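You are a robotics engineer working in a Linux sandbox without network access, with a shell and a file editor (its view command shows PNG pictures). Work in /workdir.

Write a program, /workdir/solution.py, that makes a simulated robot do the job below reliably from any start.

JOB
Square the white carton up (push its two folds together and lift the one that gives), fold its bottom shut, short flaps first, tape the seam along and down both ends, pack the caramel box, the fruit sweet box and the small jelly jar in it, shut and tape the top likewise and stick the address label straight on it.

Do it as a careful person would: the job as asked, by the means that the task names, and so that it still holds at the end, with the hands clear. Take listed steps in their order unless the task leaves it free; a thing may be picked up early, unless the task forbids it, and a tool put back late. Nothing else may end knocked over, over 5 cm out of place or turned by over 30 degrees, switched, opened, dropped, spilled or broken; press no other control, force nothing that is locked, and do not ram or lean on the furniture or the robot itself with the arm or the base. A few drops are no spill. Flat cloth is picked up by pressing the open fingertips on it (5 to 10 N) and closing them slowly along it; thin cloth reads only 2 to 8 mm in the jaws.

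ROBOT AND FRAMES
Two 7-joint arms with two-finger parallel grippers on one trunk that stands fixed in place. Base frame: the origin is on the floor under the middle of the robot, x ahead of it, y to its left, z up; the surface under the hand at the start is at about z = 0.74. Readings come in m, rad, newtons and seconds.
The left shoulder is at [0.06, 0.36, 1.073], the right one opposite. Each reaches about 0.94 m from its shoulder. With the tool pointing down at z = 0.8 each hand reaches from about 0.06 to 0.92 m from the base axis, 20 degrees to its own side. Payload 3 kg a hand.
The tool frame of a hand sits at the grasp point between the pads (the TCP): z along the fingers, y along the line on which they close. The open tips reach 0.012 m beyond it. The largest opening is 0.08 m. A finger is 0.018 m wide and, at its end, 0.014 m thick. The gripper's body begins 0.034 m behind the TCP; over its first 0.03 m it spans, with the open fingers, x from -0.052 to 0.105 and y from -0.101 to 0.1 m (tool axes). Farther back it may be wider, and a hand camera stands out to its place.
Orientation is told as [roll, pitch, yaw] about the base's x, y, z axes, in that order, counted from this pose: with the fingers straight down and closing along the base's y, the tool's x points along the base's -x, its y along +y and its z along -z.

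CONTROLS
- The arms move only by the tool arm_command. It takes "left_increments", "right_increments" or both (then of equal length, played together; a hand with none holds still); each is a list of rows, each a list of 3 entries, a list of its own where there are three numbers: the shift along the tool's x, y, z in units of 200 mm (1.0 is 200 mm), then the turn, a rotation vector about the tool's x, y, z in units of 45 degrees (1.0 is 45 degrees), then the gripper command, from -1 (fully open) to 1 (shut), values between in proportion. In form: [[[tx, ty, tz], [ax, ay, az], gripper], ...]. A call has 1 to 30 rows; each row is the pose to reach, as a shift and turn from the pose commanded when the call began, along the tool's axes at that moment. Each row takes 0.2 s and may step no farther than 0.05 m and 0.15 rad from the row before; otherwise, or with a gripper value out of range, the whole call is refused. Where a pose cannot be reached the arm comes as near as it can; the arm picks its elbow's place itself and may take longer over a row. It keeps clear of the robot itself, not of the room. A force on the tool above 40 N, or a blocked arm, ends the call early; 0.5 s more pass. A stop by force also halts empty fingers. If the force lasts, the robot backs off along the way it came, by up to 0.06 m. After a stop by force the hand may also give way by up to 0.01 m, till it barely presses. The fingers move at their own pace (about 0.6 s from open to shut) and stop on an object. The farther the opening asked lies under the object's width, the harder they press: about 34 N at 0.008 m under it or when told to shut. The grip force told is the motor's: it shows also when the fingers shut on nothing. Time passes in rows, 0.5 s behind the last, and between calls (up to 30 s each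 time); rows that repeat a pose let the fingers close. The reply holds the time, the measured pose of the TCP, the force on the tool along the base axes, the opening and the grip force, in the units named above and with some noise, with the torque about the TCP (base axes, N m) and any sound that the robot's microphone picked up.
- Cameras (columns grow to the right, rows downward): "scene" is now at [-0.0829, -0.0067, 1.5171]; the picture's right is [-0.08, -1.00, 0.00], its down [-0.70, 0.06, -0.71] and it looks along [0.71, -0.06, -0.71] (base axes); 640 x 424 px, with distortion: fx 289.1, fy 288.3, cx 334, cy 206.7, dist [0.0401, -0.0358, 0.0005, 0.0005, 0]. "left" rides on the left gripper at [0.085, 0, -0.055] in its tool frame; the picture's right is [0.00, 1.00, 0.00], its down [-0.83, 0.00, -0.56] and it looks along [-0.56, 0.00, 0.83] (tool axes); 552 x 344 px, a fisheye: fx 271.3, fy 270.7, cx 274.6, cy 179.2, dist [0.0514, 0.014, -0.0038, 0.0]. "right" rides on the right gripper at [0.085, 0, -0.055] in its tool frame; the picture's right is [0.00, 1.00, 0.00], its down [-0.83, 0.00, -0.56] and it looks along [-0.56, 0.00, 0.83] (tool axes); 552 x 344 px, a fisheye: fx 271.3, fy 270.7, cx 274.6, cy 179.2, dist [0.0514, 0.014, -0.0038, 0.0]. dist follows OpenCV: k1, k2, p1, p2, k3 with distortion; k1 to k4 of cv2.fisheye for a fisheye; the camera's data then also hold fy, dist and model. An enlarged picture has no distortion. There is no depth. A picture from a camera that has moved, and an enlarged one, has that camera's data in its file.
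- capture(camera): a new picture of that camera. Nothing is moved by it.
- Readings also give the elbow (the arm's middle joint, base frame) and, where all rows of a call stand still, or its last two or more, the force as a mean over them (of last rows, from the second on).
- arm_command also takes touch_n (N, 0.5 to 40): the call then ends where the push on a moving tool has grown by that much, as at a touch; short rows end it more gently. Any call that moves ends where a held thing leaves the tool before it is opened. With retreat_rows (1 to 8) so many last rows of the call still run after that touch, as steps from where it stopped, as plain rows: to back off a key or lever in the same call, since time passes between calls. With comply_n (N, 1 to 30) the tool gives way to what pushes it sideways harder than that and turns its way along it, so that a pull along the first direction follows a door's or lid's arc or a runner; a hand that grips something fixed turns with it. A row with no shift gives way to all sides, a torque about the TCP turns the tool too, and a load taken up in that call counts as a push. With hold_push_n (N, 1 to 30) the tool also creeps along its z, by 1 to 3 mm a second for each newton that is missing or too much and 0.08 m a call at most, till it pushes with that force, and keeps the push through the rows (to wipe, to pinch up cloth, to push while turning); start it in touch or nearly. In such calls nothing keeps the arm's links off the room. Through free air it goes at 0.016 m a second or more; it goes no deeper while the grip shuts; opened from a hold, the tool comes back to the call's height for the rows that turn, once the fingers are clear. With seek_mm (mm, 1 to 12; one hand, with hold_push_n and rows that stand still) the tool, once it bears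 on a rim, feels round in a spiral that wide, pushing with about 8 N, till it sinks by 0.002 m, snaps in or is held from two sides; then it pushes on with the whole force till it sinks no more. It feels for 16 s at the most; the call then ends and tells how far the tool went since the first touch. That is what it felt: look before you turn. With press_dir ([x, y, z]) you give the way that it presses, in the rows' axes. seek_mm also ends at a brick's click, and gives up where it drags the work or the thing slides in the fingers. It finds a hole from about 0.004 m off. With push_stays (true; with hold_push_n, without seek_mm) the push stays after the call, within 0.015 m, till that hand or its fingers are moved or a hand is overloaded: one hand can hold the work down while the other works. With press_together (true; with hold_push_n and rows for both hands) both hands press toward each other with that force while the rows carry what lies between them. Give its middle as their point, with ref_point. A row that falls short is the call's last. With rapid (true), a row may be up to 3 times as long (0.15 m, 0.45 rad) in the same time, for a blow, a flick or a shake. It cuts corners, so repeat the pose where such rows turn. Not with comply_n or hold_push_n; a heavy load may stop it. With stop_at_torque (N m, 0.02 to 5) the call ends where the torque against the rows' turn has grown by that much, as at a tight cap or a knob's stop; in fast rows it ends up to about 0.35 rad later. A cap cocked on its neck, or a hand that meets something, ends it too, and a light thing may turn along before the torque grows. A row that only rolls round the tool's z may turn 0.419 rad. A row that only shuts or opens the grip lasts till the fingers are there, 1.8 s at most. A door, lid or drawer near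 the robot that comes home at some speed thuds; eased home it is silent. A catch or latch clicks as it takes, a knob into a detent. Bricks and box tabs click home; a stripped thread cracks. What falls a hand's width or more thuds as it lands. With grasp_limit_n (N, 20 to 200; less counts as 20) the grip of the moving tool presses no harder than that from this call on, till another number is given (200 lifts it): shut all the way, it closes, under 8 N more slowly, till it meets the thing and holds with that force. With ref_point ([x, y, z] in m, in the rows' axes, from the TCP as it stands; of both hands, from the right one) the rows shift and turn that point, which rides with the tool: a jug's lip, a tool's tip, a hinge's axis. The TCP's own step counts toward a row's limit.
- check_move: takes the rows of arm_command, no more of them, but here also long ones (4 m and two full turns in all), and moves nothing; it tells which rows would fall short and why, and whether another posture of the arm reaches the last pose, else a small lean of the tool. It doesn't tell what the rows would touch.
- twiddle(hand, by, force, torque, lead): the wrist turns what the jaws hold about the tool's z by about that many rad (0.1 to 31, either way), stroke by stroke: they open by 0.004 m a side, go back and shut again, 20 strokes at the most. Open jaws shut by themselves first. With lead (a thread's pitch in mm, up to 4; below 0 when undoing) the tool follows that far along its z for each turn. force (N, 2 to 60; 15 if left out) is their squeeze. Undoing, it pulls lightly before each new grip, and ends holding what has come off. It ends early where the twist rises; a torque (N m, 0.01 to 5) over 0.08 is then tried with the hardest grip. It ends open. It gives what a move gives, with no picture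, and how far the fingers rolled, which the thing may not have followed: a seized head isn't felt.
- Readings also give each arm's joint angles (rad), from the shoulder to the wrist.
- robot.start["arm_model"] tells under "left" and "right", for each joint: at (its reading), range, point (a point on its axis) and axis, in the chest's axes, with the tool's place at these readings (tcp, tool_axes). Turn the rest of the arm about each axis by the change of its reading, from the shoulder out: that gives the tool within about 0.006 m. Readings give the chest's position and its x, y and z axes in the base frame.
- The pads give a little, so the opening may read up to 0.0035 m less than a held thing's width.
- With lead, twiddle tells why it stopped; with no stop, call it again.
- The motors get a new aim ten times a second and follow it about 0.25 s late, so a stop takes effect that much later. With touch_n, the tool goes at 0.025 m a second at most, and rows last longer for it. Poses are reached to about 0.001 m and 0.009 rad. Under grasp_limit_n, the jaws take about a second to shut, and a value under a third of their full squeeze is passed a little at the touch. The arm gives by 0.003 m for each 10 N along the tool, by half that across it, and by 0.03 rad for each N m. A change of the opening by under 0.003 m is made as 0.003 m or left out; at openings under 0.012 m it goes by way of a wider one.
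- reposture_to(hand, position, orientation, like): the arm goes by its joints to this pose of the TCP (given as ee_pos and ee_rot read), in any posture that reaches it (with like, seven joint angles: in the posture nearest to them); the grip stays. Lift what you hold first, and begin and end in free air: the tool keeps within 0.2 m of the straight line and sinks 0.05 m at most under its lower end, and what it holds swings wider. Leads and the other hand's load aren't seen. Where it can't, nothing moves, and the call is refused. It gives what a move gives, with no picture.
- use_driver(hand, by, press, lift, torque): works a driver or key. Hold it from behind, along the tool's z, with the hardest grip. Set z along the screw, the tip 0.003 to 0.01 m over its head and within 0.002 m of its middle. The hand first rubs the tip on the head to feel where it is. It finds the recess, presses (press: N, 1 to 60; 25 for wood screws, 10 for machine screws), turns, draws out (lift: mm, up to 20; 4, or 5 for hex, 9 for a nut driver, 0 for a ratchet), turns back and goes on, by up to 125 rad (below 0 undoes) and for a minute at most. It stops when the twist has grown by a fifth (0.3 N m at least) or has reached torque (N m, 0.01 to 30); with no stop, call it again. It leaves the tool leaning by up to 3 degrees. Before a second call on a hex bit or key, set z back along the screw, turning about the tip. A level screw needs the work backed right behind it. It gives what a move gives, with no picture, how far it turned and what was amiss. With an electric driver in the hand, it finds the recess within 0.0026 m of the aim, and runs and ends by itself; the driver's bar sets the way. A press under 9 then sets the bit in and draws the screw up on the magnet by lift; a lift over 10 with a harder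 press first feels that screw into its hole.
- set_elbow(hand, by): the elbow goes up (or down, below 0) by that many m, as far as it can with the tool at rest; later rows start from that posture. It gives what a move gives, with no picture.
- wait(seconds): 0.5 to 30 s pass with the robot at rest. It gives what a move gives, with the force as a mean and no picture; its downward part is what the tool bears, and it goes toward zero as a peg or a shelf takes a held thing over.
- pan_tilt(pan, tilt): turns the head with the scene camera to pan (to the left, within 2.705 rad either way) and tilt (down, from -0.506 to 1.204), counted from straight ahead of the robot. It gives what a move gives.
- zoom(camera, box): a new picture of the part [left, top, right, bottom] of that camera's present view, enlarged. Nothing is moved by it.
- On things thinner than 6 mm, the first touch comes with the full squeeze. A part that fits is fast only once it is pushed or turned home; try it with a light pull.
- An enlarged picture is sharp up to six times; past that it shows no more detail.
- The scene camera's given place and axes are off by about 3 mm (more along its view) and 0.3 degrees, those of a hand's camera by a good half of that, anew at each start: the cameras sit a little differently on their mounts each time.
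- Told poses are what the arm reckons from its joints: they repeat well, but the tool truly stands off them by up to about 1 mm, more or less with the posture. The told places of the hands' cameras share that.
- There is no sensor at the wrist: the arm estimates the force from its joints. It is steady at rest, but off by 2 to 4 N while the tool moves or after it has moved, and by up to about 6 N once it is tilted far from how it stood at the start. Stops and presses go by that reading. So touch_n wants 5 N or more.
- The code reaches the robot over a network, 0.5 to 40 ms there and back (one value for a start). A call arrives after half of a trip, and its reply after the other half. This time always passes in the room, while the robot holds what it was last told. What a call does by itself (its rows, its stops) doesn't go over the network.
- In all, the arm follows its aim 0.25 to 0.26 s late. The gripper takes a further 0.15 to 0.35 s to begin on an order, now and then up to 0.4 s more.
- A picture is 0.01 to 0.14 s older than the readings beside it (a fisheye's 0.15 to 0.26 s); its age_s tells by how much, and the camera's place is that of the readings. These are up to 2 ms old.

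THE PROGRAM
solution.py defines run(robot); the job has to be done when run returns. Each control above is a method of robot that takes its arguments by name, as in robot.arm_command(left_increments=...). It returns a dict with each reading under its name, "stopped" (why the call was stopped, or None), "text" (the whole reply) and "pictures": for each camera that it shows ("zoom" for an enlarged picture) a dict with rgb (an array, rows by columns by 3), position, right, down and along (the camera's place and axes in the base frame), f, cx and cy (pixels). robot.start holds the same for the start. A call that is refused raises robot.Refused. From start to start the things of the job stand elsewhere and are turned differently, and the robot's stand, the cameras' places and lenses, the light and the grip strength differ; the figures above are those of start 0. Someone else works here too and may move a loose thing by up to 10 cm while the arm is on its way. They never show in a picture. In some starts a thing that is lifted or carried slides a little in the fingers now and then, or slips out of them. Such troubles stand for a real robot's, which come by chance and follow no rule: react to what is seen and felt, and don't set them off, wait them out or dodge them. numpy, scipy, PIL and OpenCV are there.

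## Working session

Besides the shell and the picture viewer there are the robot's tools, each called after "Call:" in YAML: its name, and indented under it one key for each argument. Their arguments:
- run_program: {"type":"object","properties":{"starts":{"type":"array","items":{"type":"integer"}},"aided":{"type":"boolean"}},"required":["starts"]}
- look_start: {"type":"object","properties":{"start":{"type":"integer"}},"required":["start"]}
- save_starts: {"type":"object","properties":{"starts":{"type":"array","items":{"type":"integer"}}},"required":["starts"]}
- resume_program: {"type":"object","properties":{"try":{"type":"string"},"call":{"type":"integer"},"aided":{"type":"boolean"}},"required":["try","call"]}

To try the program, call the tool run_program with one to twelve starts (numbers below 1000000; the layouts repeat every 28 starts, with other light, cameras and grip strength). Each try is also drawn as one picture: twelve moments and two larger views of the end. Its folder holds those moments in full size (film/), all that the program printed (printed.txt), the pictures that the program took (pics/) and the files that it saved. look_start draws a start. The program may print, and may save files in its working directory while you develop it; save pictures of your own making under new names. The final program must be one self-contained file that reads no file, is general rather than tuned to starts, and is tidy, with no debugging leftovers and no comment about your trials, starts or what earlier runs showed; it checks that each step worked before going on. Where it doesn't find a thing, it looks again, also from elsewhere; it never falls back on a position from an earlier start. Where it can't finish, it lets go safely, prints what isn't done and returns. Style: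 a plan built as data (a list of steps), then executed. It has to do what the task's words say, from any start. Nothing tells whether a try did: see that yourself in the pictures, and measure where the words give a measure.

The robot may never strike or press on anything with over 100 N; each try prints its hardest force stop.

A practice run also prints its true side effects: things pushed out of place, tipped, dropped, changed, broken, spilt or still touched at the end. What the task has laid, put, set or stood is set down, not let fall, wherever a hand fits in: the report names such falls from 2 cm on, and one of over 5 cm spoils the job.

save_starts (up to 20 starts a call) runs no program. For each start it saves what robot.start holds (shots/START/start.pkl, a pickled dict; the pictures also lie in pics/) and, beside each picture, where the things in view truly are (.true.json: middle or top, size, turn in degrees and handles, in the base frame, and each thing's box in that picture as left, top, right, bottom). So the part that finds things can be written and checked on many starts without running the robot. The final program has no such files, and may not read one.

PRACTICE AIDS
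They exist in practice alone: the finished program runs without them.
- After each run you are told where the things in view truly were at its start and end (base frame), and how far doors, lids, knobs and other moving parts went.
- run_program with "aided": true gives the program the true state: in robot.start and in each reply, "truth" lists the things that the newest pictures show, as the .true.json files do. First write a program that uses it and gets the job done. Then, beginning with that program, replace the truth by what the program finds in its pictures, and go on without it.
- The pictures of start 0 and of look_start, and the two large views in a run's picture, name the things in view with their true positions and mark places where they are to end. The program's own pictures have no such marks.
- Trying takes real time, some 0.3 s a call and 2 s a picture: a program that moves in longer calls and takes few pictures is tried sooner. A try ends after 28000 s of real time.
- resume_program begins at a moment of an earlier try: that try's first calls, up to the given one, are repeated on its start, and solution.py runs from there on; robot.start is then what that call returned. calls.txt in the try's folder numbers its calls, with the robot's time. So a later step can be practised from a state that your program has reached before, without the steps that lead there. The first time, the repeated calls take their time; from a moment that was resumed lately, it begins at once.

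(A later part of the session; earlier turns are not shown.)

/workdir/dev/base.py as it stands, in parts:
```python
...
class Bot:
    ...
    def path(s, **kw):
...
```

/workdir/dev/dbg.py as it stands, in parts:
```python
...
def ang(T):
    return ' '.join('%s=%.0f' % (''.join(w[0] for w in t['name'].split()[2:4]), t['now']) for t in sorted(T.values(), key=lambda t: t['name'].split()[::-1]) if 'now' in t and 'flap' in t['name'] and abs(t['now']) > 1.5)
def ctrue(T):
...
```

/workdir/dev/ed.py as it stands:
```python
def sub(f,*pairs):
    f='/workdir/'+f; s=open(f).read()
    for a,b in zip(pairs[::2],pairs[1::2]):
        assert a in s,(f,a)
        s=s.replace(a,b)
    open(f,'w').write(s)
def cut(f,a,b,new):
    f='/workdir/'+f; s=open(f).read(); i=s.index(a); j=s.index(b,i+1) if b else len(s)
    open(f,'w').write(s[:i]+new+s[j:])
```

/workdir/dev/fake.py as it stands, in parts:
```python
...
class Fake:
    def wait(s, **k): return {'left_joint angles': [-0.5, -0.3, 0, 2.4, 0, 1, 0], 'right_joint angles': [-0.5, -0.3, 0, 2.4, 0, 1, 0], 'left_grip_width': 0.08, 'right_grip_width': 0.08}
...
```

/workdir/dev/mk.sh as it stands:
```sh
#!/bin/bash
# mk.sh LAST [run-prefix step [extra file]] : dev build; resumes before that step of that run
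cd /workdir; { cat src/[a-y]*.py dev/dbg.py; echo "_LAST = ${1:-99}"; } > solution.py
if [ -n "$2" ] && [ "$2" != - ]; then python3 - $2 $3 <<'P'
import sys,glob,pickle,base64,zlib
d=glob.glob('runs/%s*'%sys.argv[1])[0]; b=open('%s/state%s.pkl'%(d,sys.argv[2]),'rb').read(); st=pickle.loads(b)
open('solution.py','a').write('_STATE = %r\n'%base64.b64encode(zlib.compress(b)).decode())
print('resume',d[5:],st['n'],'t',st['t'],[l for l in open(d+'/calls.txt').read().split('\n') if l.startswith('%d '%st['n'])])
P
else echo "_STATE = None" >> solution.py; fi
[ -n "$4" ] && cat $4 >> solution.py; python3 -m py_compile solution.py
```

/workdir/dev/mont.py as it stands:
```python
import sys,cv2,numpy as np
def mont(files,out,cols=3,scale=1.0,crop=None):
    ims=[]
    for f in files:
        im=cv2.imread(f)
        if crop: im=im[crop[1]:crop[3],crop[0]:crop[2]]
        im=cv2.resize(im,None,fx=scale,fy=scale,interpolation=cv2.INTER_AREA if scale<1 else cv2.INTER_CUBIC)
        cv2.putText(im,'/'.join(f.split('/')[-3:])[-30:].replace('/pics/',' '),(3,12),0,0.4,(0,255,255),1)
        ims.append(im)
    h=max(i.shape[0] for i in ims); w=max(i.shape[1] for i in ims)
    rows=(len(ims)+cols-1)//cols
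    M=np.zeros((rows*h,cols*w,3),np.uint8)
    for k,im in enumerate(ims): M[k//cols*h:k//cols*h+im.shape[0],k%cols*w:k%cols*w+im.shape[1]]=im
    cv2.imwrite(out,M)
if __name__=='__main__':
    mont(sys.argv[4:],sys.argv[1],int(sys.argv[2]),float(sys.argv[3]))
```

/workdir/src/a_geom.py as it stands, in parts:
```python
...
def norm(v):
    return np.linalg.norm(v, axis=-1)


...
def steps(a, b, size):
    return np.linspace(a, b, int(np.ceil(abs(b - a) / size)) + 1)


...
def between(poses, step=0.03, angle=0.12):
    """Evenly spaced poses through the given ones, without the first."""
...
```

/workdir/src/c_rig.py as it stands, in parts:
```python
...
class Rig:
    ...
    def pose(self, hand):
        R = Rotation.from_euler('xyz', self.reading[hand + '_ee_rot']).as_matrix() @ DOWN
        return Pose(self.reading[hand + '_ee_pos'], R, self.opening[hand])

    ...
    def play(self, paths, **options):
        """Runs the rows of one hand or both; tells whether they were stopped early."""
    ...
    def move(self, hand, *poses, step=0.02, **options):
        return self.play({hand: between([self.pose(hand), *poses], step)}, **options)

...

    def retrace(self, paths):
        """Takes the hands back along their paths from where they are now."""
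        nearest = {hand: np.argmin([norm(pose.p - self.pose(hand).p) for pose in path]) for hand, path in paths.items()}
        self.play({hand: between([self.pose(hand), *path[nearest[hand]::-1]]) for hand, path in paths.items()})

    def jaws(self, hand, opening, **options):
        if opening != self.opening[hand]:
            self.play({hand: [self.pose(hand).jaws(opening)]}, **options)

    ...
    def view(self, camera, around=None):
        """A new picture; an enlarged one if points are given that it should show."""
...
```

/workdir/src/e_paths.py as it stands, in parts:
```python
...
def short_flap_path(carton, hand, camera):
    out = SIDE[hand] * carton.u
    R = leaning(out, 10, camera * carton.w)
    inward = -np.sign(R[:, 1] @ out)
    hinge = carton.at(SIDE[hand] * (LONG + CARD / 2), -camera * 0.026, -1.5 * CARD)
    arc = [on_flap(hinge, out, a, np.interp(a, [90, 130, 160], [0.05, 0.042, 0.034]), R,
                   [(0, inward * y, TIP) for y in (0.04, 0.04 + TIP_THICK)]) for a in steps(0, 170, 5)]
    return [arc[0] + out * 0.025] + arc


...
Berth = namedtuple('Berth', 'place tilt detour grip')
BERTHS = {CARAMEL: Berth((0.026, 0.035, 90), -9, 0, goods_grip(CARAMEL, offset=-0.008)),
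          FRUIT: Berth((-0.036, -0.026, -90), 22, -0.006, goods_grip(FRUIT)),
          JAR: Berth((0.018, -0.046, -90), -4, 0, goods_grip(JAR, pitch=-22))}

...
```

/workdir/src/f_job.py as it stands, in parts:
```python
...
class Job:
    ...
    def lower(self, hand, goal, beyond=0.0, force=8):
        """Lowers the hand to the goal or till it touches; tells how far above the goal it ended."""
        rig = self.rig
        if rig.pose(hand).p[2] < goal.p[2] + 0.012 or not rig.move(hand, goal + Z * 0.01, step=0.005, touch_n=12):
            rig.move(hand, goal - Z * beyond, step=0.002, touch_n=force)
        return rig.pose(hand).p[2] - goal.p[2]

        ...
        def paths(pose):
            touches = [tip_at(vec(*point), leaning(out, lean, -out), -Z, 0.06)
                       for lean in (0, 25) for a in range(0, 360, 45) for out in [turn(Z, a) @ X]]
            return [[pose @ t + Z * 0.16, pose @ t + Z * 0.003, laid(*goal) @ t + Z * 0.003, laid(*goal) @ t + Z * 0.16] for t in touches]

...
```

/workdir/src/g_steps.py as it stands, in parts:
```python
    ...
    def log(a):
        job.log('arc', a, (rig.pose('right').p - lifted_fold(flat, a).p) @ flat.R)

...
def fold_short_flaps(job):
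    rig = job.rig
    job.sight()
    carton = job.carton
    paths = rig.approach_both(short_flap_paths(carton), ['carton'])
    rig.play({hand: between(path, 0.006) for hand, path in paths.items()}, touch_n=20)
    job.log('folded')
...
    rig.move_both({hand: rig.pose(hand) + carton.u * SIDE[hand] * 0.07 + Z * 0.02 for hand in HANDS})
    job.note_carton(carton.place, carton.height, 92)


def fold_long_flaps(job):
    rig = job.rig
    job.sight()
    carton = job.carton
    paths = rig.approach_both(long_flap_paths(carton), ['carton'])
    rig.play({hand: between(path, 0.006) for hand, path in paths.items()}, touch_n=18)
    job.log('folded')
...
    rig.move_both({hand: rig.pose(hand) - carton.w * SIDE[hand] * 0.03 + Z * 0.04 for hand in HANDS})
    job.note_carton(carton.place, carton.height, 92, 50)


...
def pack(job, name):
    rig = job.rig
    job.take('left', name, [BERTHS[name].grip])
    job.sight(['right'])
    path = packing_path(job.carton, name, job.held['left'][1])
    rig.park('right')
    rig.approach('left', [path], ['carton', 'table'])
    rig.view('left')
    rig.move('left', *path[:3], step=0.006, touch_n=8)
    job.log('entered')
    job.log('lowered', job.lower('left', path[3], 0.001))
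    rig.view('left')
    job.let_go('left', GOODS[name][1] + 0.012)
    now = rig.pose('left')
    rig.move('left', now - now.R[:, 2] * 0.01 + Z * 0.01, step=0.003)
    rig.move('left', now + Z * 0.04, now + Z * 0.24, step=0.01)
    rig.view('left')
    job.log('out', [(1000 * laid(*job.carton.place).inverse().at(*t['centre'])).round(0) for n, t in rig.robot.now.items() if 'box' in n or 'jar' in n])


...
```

```bash
cd /workdir; head -28 runs/050_start0/printed.txt | sed 's/[bflr]b=90 //g' | grep -v -e sight -e entered | cut -c1-170;  python3 dev/mont.py view/m.png 3 0.9 $(ls runs/050*/pics/*.png | grep -v -e 000_ | sed -n '17p;18p;19p')
```

```text
== 14 pack the caramel box #279 t=553 real 0
  find caramel box [ 0.584  0.48  -0.044] 0.94 1.00 ERR -2,-1/-0.0
#305 lowered -0.0006 F [ 1. -1. -2.] [ 0. 3. -1.] th=88.8 c=[0.59 0.054 0.795] yaw=-53.9 tilt=0.0
#310 out [array([23., 38., 23.]), array([-326., 410., 15.]), array([-195., 380., 29.])] F [-0. -2. -2.] [ 2. 2. -0.] th=88.8 c=[0.59 0.054 0.795] yaw=-53.9 tilt=0.0
== 15 pack the fruit sweet box #310 t=606 real 62
  find fruit sweet box [ 0.734  0.555 45.503] 0.99 1.00 ERR 1,-3/-0.5
#331 lowered -0.0013 F [-1. -3. -3.] [ 1. 1. -1.] th=88.8 c=[0.59 0.055 0.795] yaw=-53.9 tilt=0.0
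#336 out [array([22., 35., 23.]), array([-44., -28., 22.]), array([-194., 378., 29.])] F [-1. -3. -0.] [ 1. 2. -1.] th=88.8 c=[0.59 0.055 0.795] yaw=-53.8 tilt=0.0
== 16 pack the jelly jar #336 t=656 real 116
  find jelly jar [ 0.783  0.434 -0.   ] 1.00 1.00 ERR -2,0/0.0
  find jelly jar [ 0.762  0.374 -0.   ] 1.00 1.00 ERR -3,0/0.0
  find jelly jar [ 0.762  0.373 -0.   ] 1.00 1.00 ERR -3,-1/0.0
#365 lowered -0.001 F [-1. -0. -3.] [-0. 2. 1.] th=88.8 c=[0.59 0.054 0.795] yaw=-53.9 tilt=0.0
#370 out [array([22., 37., 23.]), array([-43., -27., 22.]), array([ 14., -47., 35.])] F [-0. 0. -2.] [ 1. 0. -0.] th=88.8 c=[0.591 0.055 0.795] yaw=-53.8 tilt=0.0
== 17 fold the short top flaps #370 t=716 real 176
#384 folded F [ 2. -0. 2.] [-2. -1. -1.] lt=138 rt=165 th=88.8 c=[0.587 0.061 0.795] yaw=-54.0 tilt=0.0
== 18 fold the long top flaps #386 t=752 real 212
#399 folded F [-0. 1. 1.] [ 1. -4. 2.] bt=14 ft=6 lt=78 rt=92 th=88.8 c=[0.585 0.059 0.795] yaw=-54.3 tilt=0.0
  STOP #400 stopped in row 1 (right hand): the force on the tool passed its limit at 49 N (the readings are from after the stop); the commanded pose is now the measured o
== 19 take the tape gun again #401 t=773 real 233
```

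View /workdir/view/m.png

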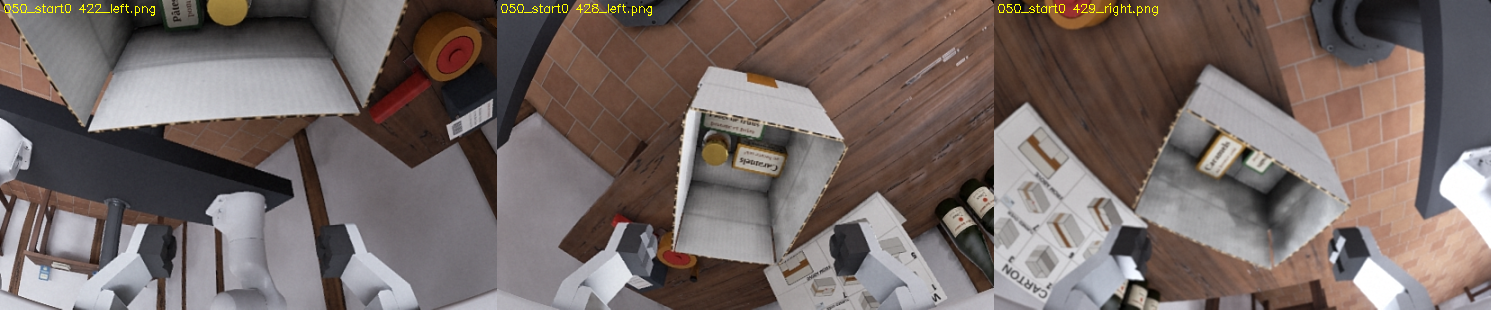

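```bash
cd /workdir
python3 - <<'P'
exec(open('dev/ed.py').read())
sub('src/e_paths.py',"(0.026, 0.035, 90), -9, 0,","(0.029, 0.035, 90), -11, 0,","(-0.036, -0.026, -90), 22, -0.006,","(-0.033, -0.026, -90), 20, -0.006,","(0.018, -0.046, -90), -4, 0,","(0.02, -0.046, -90), -9, 0.006,",
"for a in steps(0, 170, 5)]","for a in steps(0, 180, 5)]")
cut('src/c_rig.py','    def retrace(','    def jaws(','''    def retrace(self, paths, count):
        """Takes the hands back along their paths, by so many poses at most."""
        nearest = {hand: np.argmin([norm(pose.p - self.pose(hand).p) for pose in path]) for hand, path in paths.items()}
        self.play({hand: between([self.pose(hand), *path[nearest[hand]::-1][1:count]]) for hand, path in paths.items()})

''')
sub('src/g_steps.py',"""    rig.play({hand: between(path, 0.006) for hand, path in paths.items()}, touch_n=20)
    job.log('folded')
    rig.retrace({hand: path[9:] for hand, path in paths.items()})
""","""    if not rig.play({hand: between(path[:-4], 0.006) for hand, path in paths.items()}, touch_n=18):
        rig.play({hand: between(path[-5:], 0.001) for hand, path in paths.items()}, touch_n=8)
    job.log('folded')
    rig.robot.wait(seconds=15)
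    rig.retrace(paths, 29)
""","rig.retrace({hand: path[8:] for hand, path in paths.items()})","rig.retrace(paths, 14)",
"""    rig.move('left', *path[:3], step=0.006, touch_n=8)
    job.log('entered')
    job.log('lowered', job.lower('left', path[3], 0.001))
    rig.view('left')
""","""    rig.move('left', *path[:-1], step=0.005, touch_n=8)
    job.log('lowered', job.lower('left', path[-1], 0.002))
""")
sub('dev/dbg.py',"and abs(t['now']) > 1.5)","and abs(t['now']) > 1.5 and abs(t['now'] - 90.3) > 0.6)")
P
dev/mk.sh 99 048 14
```

```text
resume 048_start0 278 t 552.0 ['278 552.0 s arm_command']
```

Call:
resume_program:
  try: "048_start0"
  call: 278
  aided: true

```text
start 0: the program ran to its end; ended at 1013 s after 236 calls; force stops 0; side effects: none; picture: runs/051_start0/film.png
truly, at the start (base frame, m): white carton middle [0.647, 0.03, 0.742], turned -77.0 degrees; caramel box middle [0.574, 0.294, 0.757], turned -132.0 degrees; white carton inside top [0.601, 0.019, 0.828], turned -77.0 degrees; fruit sweet box middle [0.681, 0.316, 0.755], turned -108.0 degrees; small jelly jar middle [0.833, 0.338, 0.769], turned -159.0 degrees; address label middle [0.706, -0.485, 0.815], turned -97.0 degrees; white carton back bottom flap middle [0.59, -0.157, 0.752], turned to 0.0 degrees (shut 90.0, open 0.0); white carton back wall middle [0.684, -0.136, 0.752], turned to 178.0 degrees (shut 90.0, open 0.0); red tape gun middle [0.697, -0.328, 0.769], turned 4.0 degrees; white carton back top flap middle [0.778, -0.115, 0.752], turned to 0.0 degrees (shut 90.0, open 0.0); white carton front bottom flap middle [0.553, 0.009, 0.742], turned to 0.0 degrees (shut 90.0, open 0.0); white carton left bottom flap middle [0.549, 0.044, 0.749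], turned to 0.0 degrees (shut 90.0, open 0.0); white carton left wall middle [0.639, 0.064, 0.749], turned to 2.0 degrees (shut 90.0, open 0.0); white carton front top flap middle [0.741, 0.051, 0.742], turned to 0.0 degrees (shut 90.0, open 0.0); white carton left top flap middle [0.729, 0.084, 0.749], turned to 0.0 degrees (shut 90.0, open 0.0); label feeder middle [0.732, -0.488, 0.777], turned -97.0 degrees
truly, at the end (base frame, m): white carton middle [0.659, 0.111, 0.795], turned -54.0 degrees; address label middle [0.548, 0.045, 0.85], turned 35.0 degrees; white carton left top flap middle [0.544, 0.123, 0.844], turned to 90.0 degrees (shut 90.0, open 0.0); white carton back top flap middle [0.555, 0.033, 0.848], turned to 90.2 degrees (shut 90.0, open 0.0); white carton front top flap middle [0.624, 0.085, 0.848], turned to 90.3 degrees (shut 90.0, open 0.0); white carton right top flap middle [0.636, -0.005, 0.838], turned to 98.4 degrees (shut 90.0, open 0.0); white carton left wall middle [0.518, 0.158, 0.795], turned to 89.4 degrees (shut 90.0, open 0.0); white carton back wall middle [0.52, 0.008, 0.795], turned to 90.6 degrees (shut 90.0, open 0.0); white carton right wall middle [0.661, -0.039, 0.795], turned to 89.4 degrees (shut 90.0, open 0.0)
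truly, parts that move: white carton back bottom flap turns from 90 (shut) to 0 (open) degrees: 0 at the start, 0 to 90.3 on the way, 90.1 at the end; white carton back wall turns from 90 (shut) to 0 (open) degrees: 178 at the start, 90.5 to 178 on the way, 90.6 at the end; white carton back top flap turns from 90 (shut) to 0 (open) degrees: 0 at the start, 0 to 90.3 on the way, 90.2 at the end; white carton front bottom flap turns from 90 (shut) to 0 (open) degrees: 0 at the start, 0 to 90.2 on the way, 90 at the end; white carton left bottom flap turns from 90 (shut) to 0 (open) degrees: 0 at the start, 0 to 90 on the way, 89.7 at the end; white carton left wall turns from 90 (shut) to 0 (open) degrees: 2 at the start, 2 to 89.5 on the way, 89.4 at the end; white carton front top flap turns from 90 (shut) to 0 (open) degrees: 0 at the start, -0.1 to 90.3 on the way, 90.3 at the end; white carton left top flap turns from 90 (shut) to 0 (open) degrees: 0 at the start, 0 to 140.2 on the way, 90 at the end
1.] [ 4. 1. -2.] rt=98 th=89.4 c=[0.589 0.06 0.795] yaw=-54.1 tilt=0.0
#440 leg 5 rol [-138. -1. -7.] w=22.1 off [-1. -1. -1.] F [ 1. -3. 19.] [ 1. 1. -4.] rt=98 th=89.4 c=[0.589 0.06 0.795] yaw=-54.1 tilt=0.0
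#441 sunk 0.0047 rol [-135. -2. -7.] w=22.1 off [-0. -1. -0.] F [ 1. -3. 19.] [-3. 2. -5.] rt=98 th=89.4 c=[0.589 0.06 0.795] yaw=-54.1 tilt=0.0
#442 leg 6 rol [-127. 1. -55.] w=22.8 off [-0. -3. 0.] F [ 1. -3. 19.] [-4. 1. -4.] rt=98 th=89.4 c=[0.589 0.06 0.795] yaw=-54.1 tilt=0.0
#443 sunk 0.011 rol [-125. 1. -56.] w=23.3 off [ 1. -4. 0.] F [ 1. -3. 19.] [-5. 3. -4.] rt=98 th=89.4 c=[0.589 0.06 0.795] yaw=-54.1 tilt=0.0
#444 leg 7 rol [-129. 1. -47.] w=23.5 off [ 0. -5. 0.] F [ 1. -3. 19.] [-3. 3. -1.] rt=98 th=89.4 c=[0.589 0.06 0.795] yaw=-54.1 tilt=0.0
#445 leg 8 rol [-162. -0. -56.] w=22.1 off [-0. -1. -1.] F [ 1. -3. 19.] [ 2. 2. -6.] rt=98 th=89.4 c=[0.589 0.06 0.795] yaw=-54.1 tilt=0.0
== 21 put the tape gun back #446 t=903 real 407
== 22 check again #459 t=928 real 433
== 23 take the label #467 t=939 real 443
  find label [ 0.706 -0.484 -7.071] 0.99 0.88 ERR 0,1/-0.1
#477 pinched 0.0005 [-2. 21. 46.] yaw 0 tilt 0 F [-1. -1. -0.] [-4. -2. 4.] rt=98 th=89.4 c=[0.589 0.06 0.795] yaw=-54.1 tilt=0.0
#478 drawn 0.0002 [-2. -9. 51.] yaw 0 tilt 47 F [-1. -0. -0.] [ 1. 3. -2.] rt=98 th=89.4 c=[0.589 0.06 0.795] yaw=-54.1 tilt=0.0
== 24 stick the label on #478 t=961 real 462
#480 sight [0.588 0.059] [-54.5 0.1 0. 0.8 3.8 4.7] 0.84 ERR -2,-1/-0.3 rt=98 th=89.4 c=[0.589 0.06 0.795] yaw=-54.2 tilt=0.0
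#486 over 2 [ -2. -10. 53.] yaw -1 tilt 49 F [ 0. -1. 0.] [ 2. 2. -0.] rt=98 th=89.4 c=[0.589 0.06 0.795] yaw=-54.2 tilt=0.0
#490 laid F [-0. -0. 0.] [1. 1. 4.] rt=98 th=89.4 c=[0.59 0.06 0.795] yaw=-54.0 tilt=0.0
== 25 press the label down #492 t=985 real 502
#497 pressed 0.0012 F [-0. 0. 0.] [1. 1. 1.] rt=98 th=89.4 c=[0.59 0.06 0.795] yaw=-54.0 tilt=0.0
#501 pressed 0.0012 F [-1. 0. 0.] [0. 1. 0.] rt=98 th=89.4 c=[0.59 0.06 0.795] yaw=-54.0 tilt=0.0
#505 pressed 0.0011 F [ 0. -0. 0.] [-0. 2. -0.] rt=98 th=89.4 c=[0.59 0.06 0.795] yaw=-54.0 tilt=0.0
#513 sight [0.589 0.059] [-54. 0.4 -1.8 -1.6 -7.6 -6.5] 0.81 ERR -1,-0/0.0 rt=98 th=89.4 c=[0.59 0.06 0.795] yaw=-54.0 tilt=0.0
#513 label [-0.0116 -0.0403 0.0005] -0.5173 {'name': 'address label', 'centre': [0.548, 0.045, 0.85], 'size': [0.076, 0.114, 0.0], 'yaw': 35.0, 'tilt': 0, 'foot_top_z': [0.849, 0.85]} F [-0. -0. -1.] [ 1. 2. -0.] rt=98 th=89.4 c=[0.59 0.06 0.795] yaw=-54.0 tilt=0.0
END #513 real 526
```

```bash
cd /workdir; ls; ls src dev; wc src/*; ls runs | tail -20
```

```text
__pycache__
dev
pics
runs
shots
solution.py
src
start0
view
dev:
base.py
chk.py
dbg.py
e1.py
e_long.py
e_short.py
e_short2.py
ed.py
fake.py
g0.py
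kin.py
l0.py
last.sh
lay.py
lay2.py
layouts.pkl
mk.sh
mont.py
off.py
offl.py
src_old
st.py
summ.py
t_feas.py
t_lay.py
t_plan.py
t_see.py
v.sh

src:
a_geom.py
b_arm.py
c_rig.py
d_view.py
d_wthings.py
e_paths.py
f_job.py
g_steps.py
h_plan.py
  126   393  3103 src/a_geom.py
  118   820  5156 src/b_arm.py
  221  1220 11315 src/c_rig.py
  221  1403 10488 src/d_view.py
   94   756  5213 src/d_wthings.py
  191  1526  9634 src/e_paths.py
  184  1097  9078 src/f_job.py
  406  2120 18893 src/g_steps.py
   41   179  1536 src/h_plan.py
 1602  9514 74416 total
035_start20
036_start20
037_start20
038_start20
039_start20
040_start0
040_start1
040_start2
040_start3
041_start0
042_start0
043_start0
044_start0
045_start0
046_start0
047_start0
048_start0
049_start0
050_start0
051_start0
```

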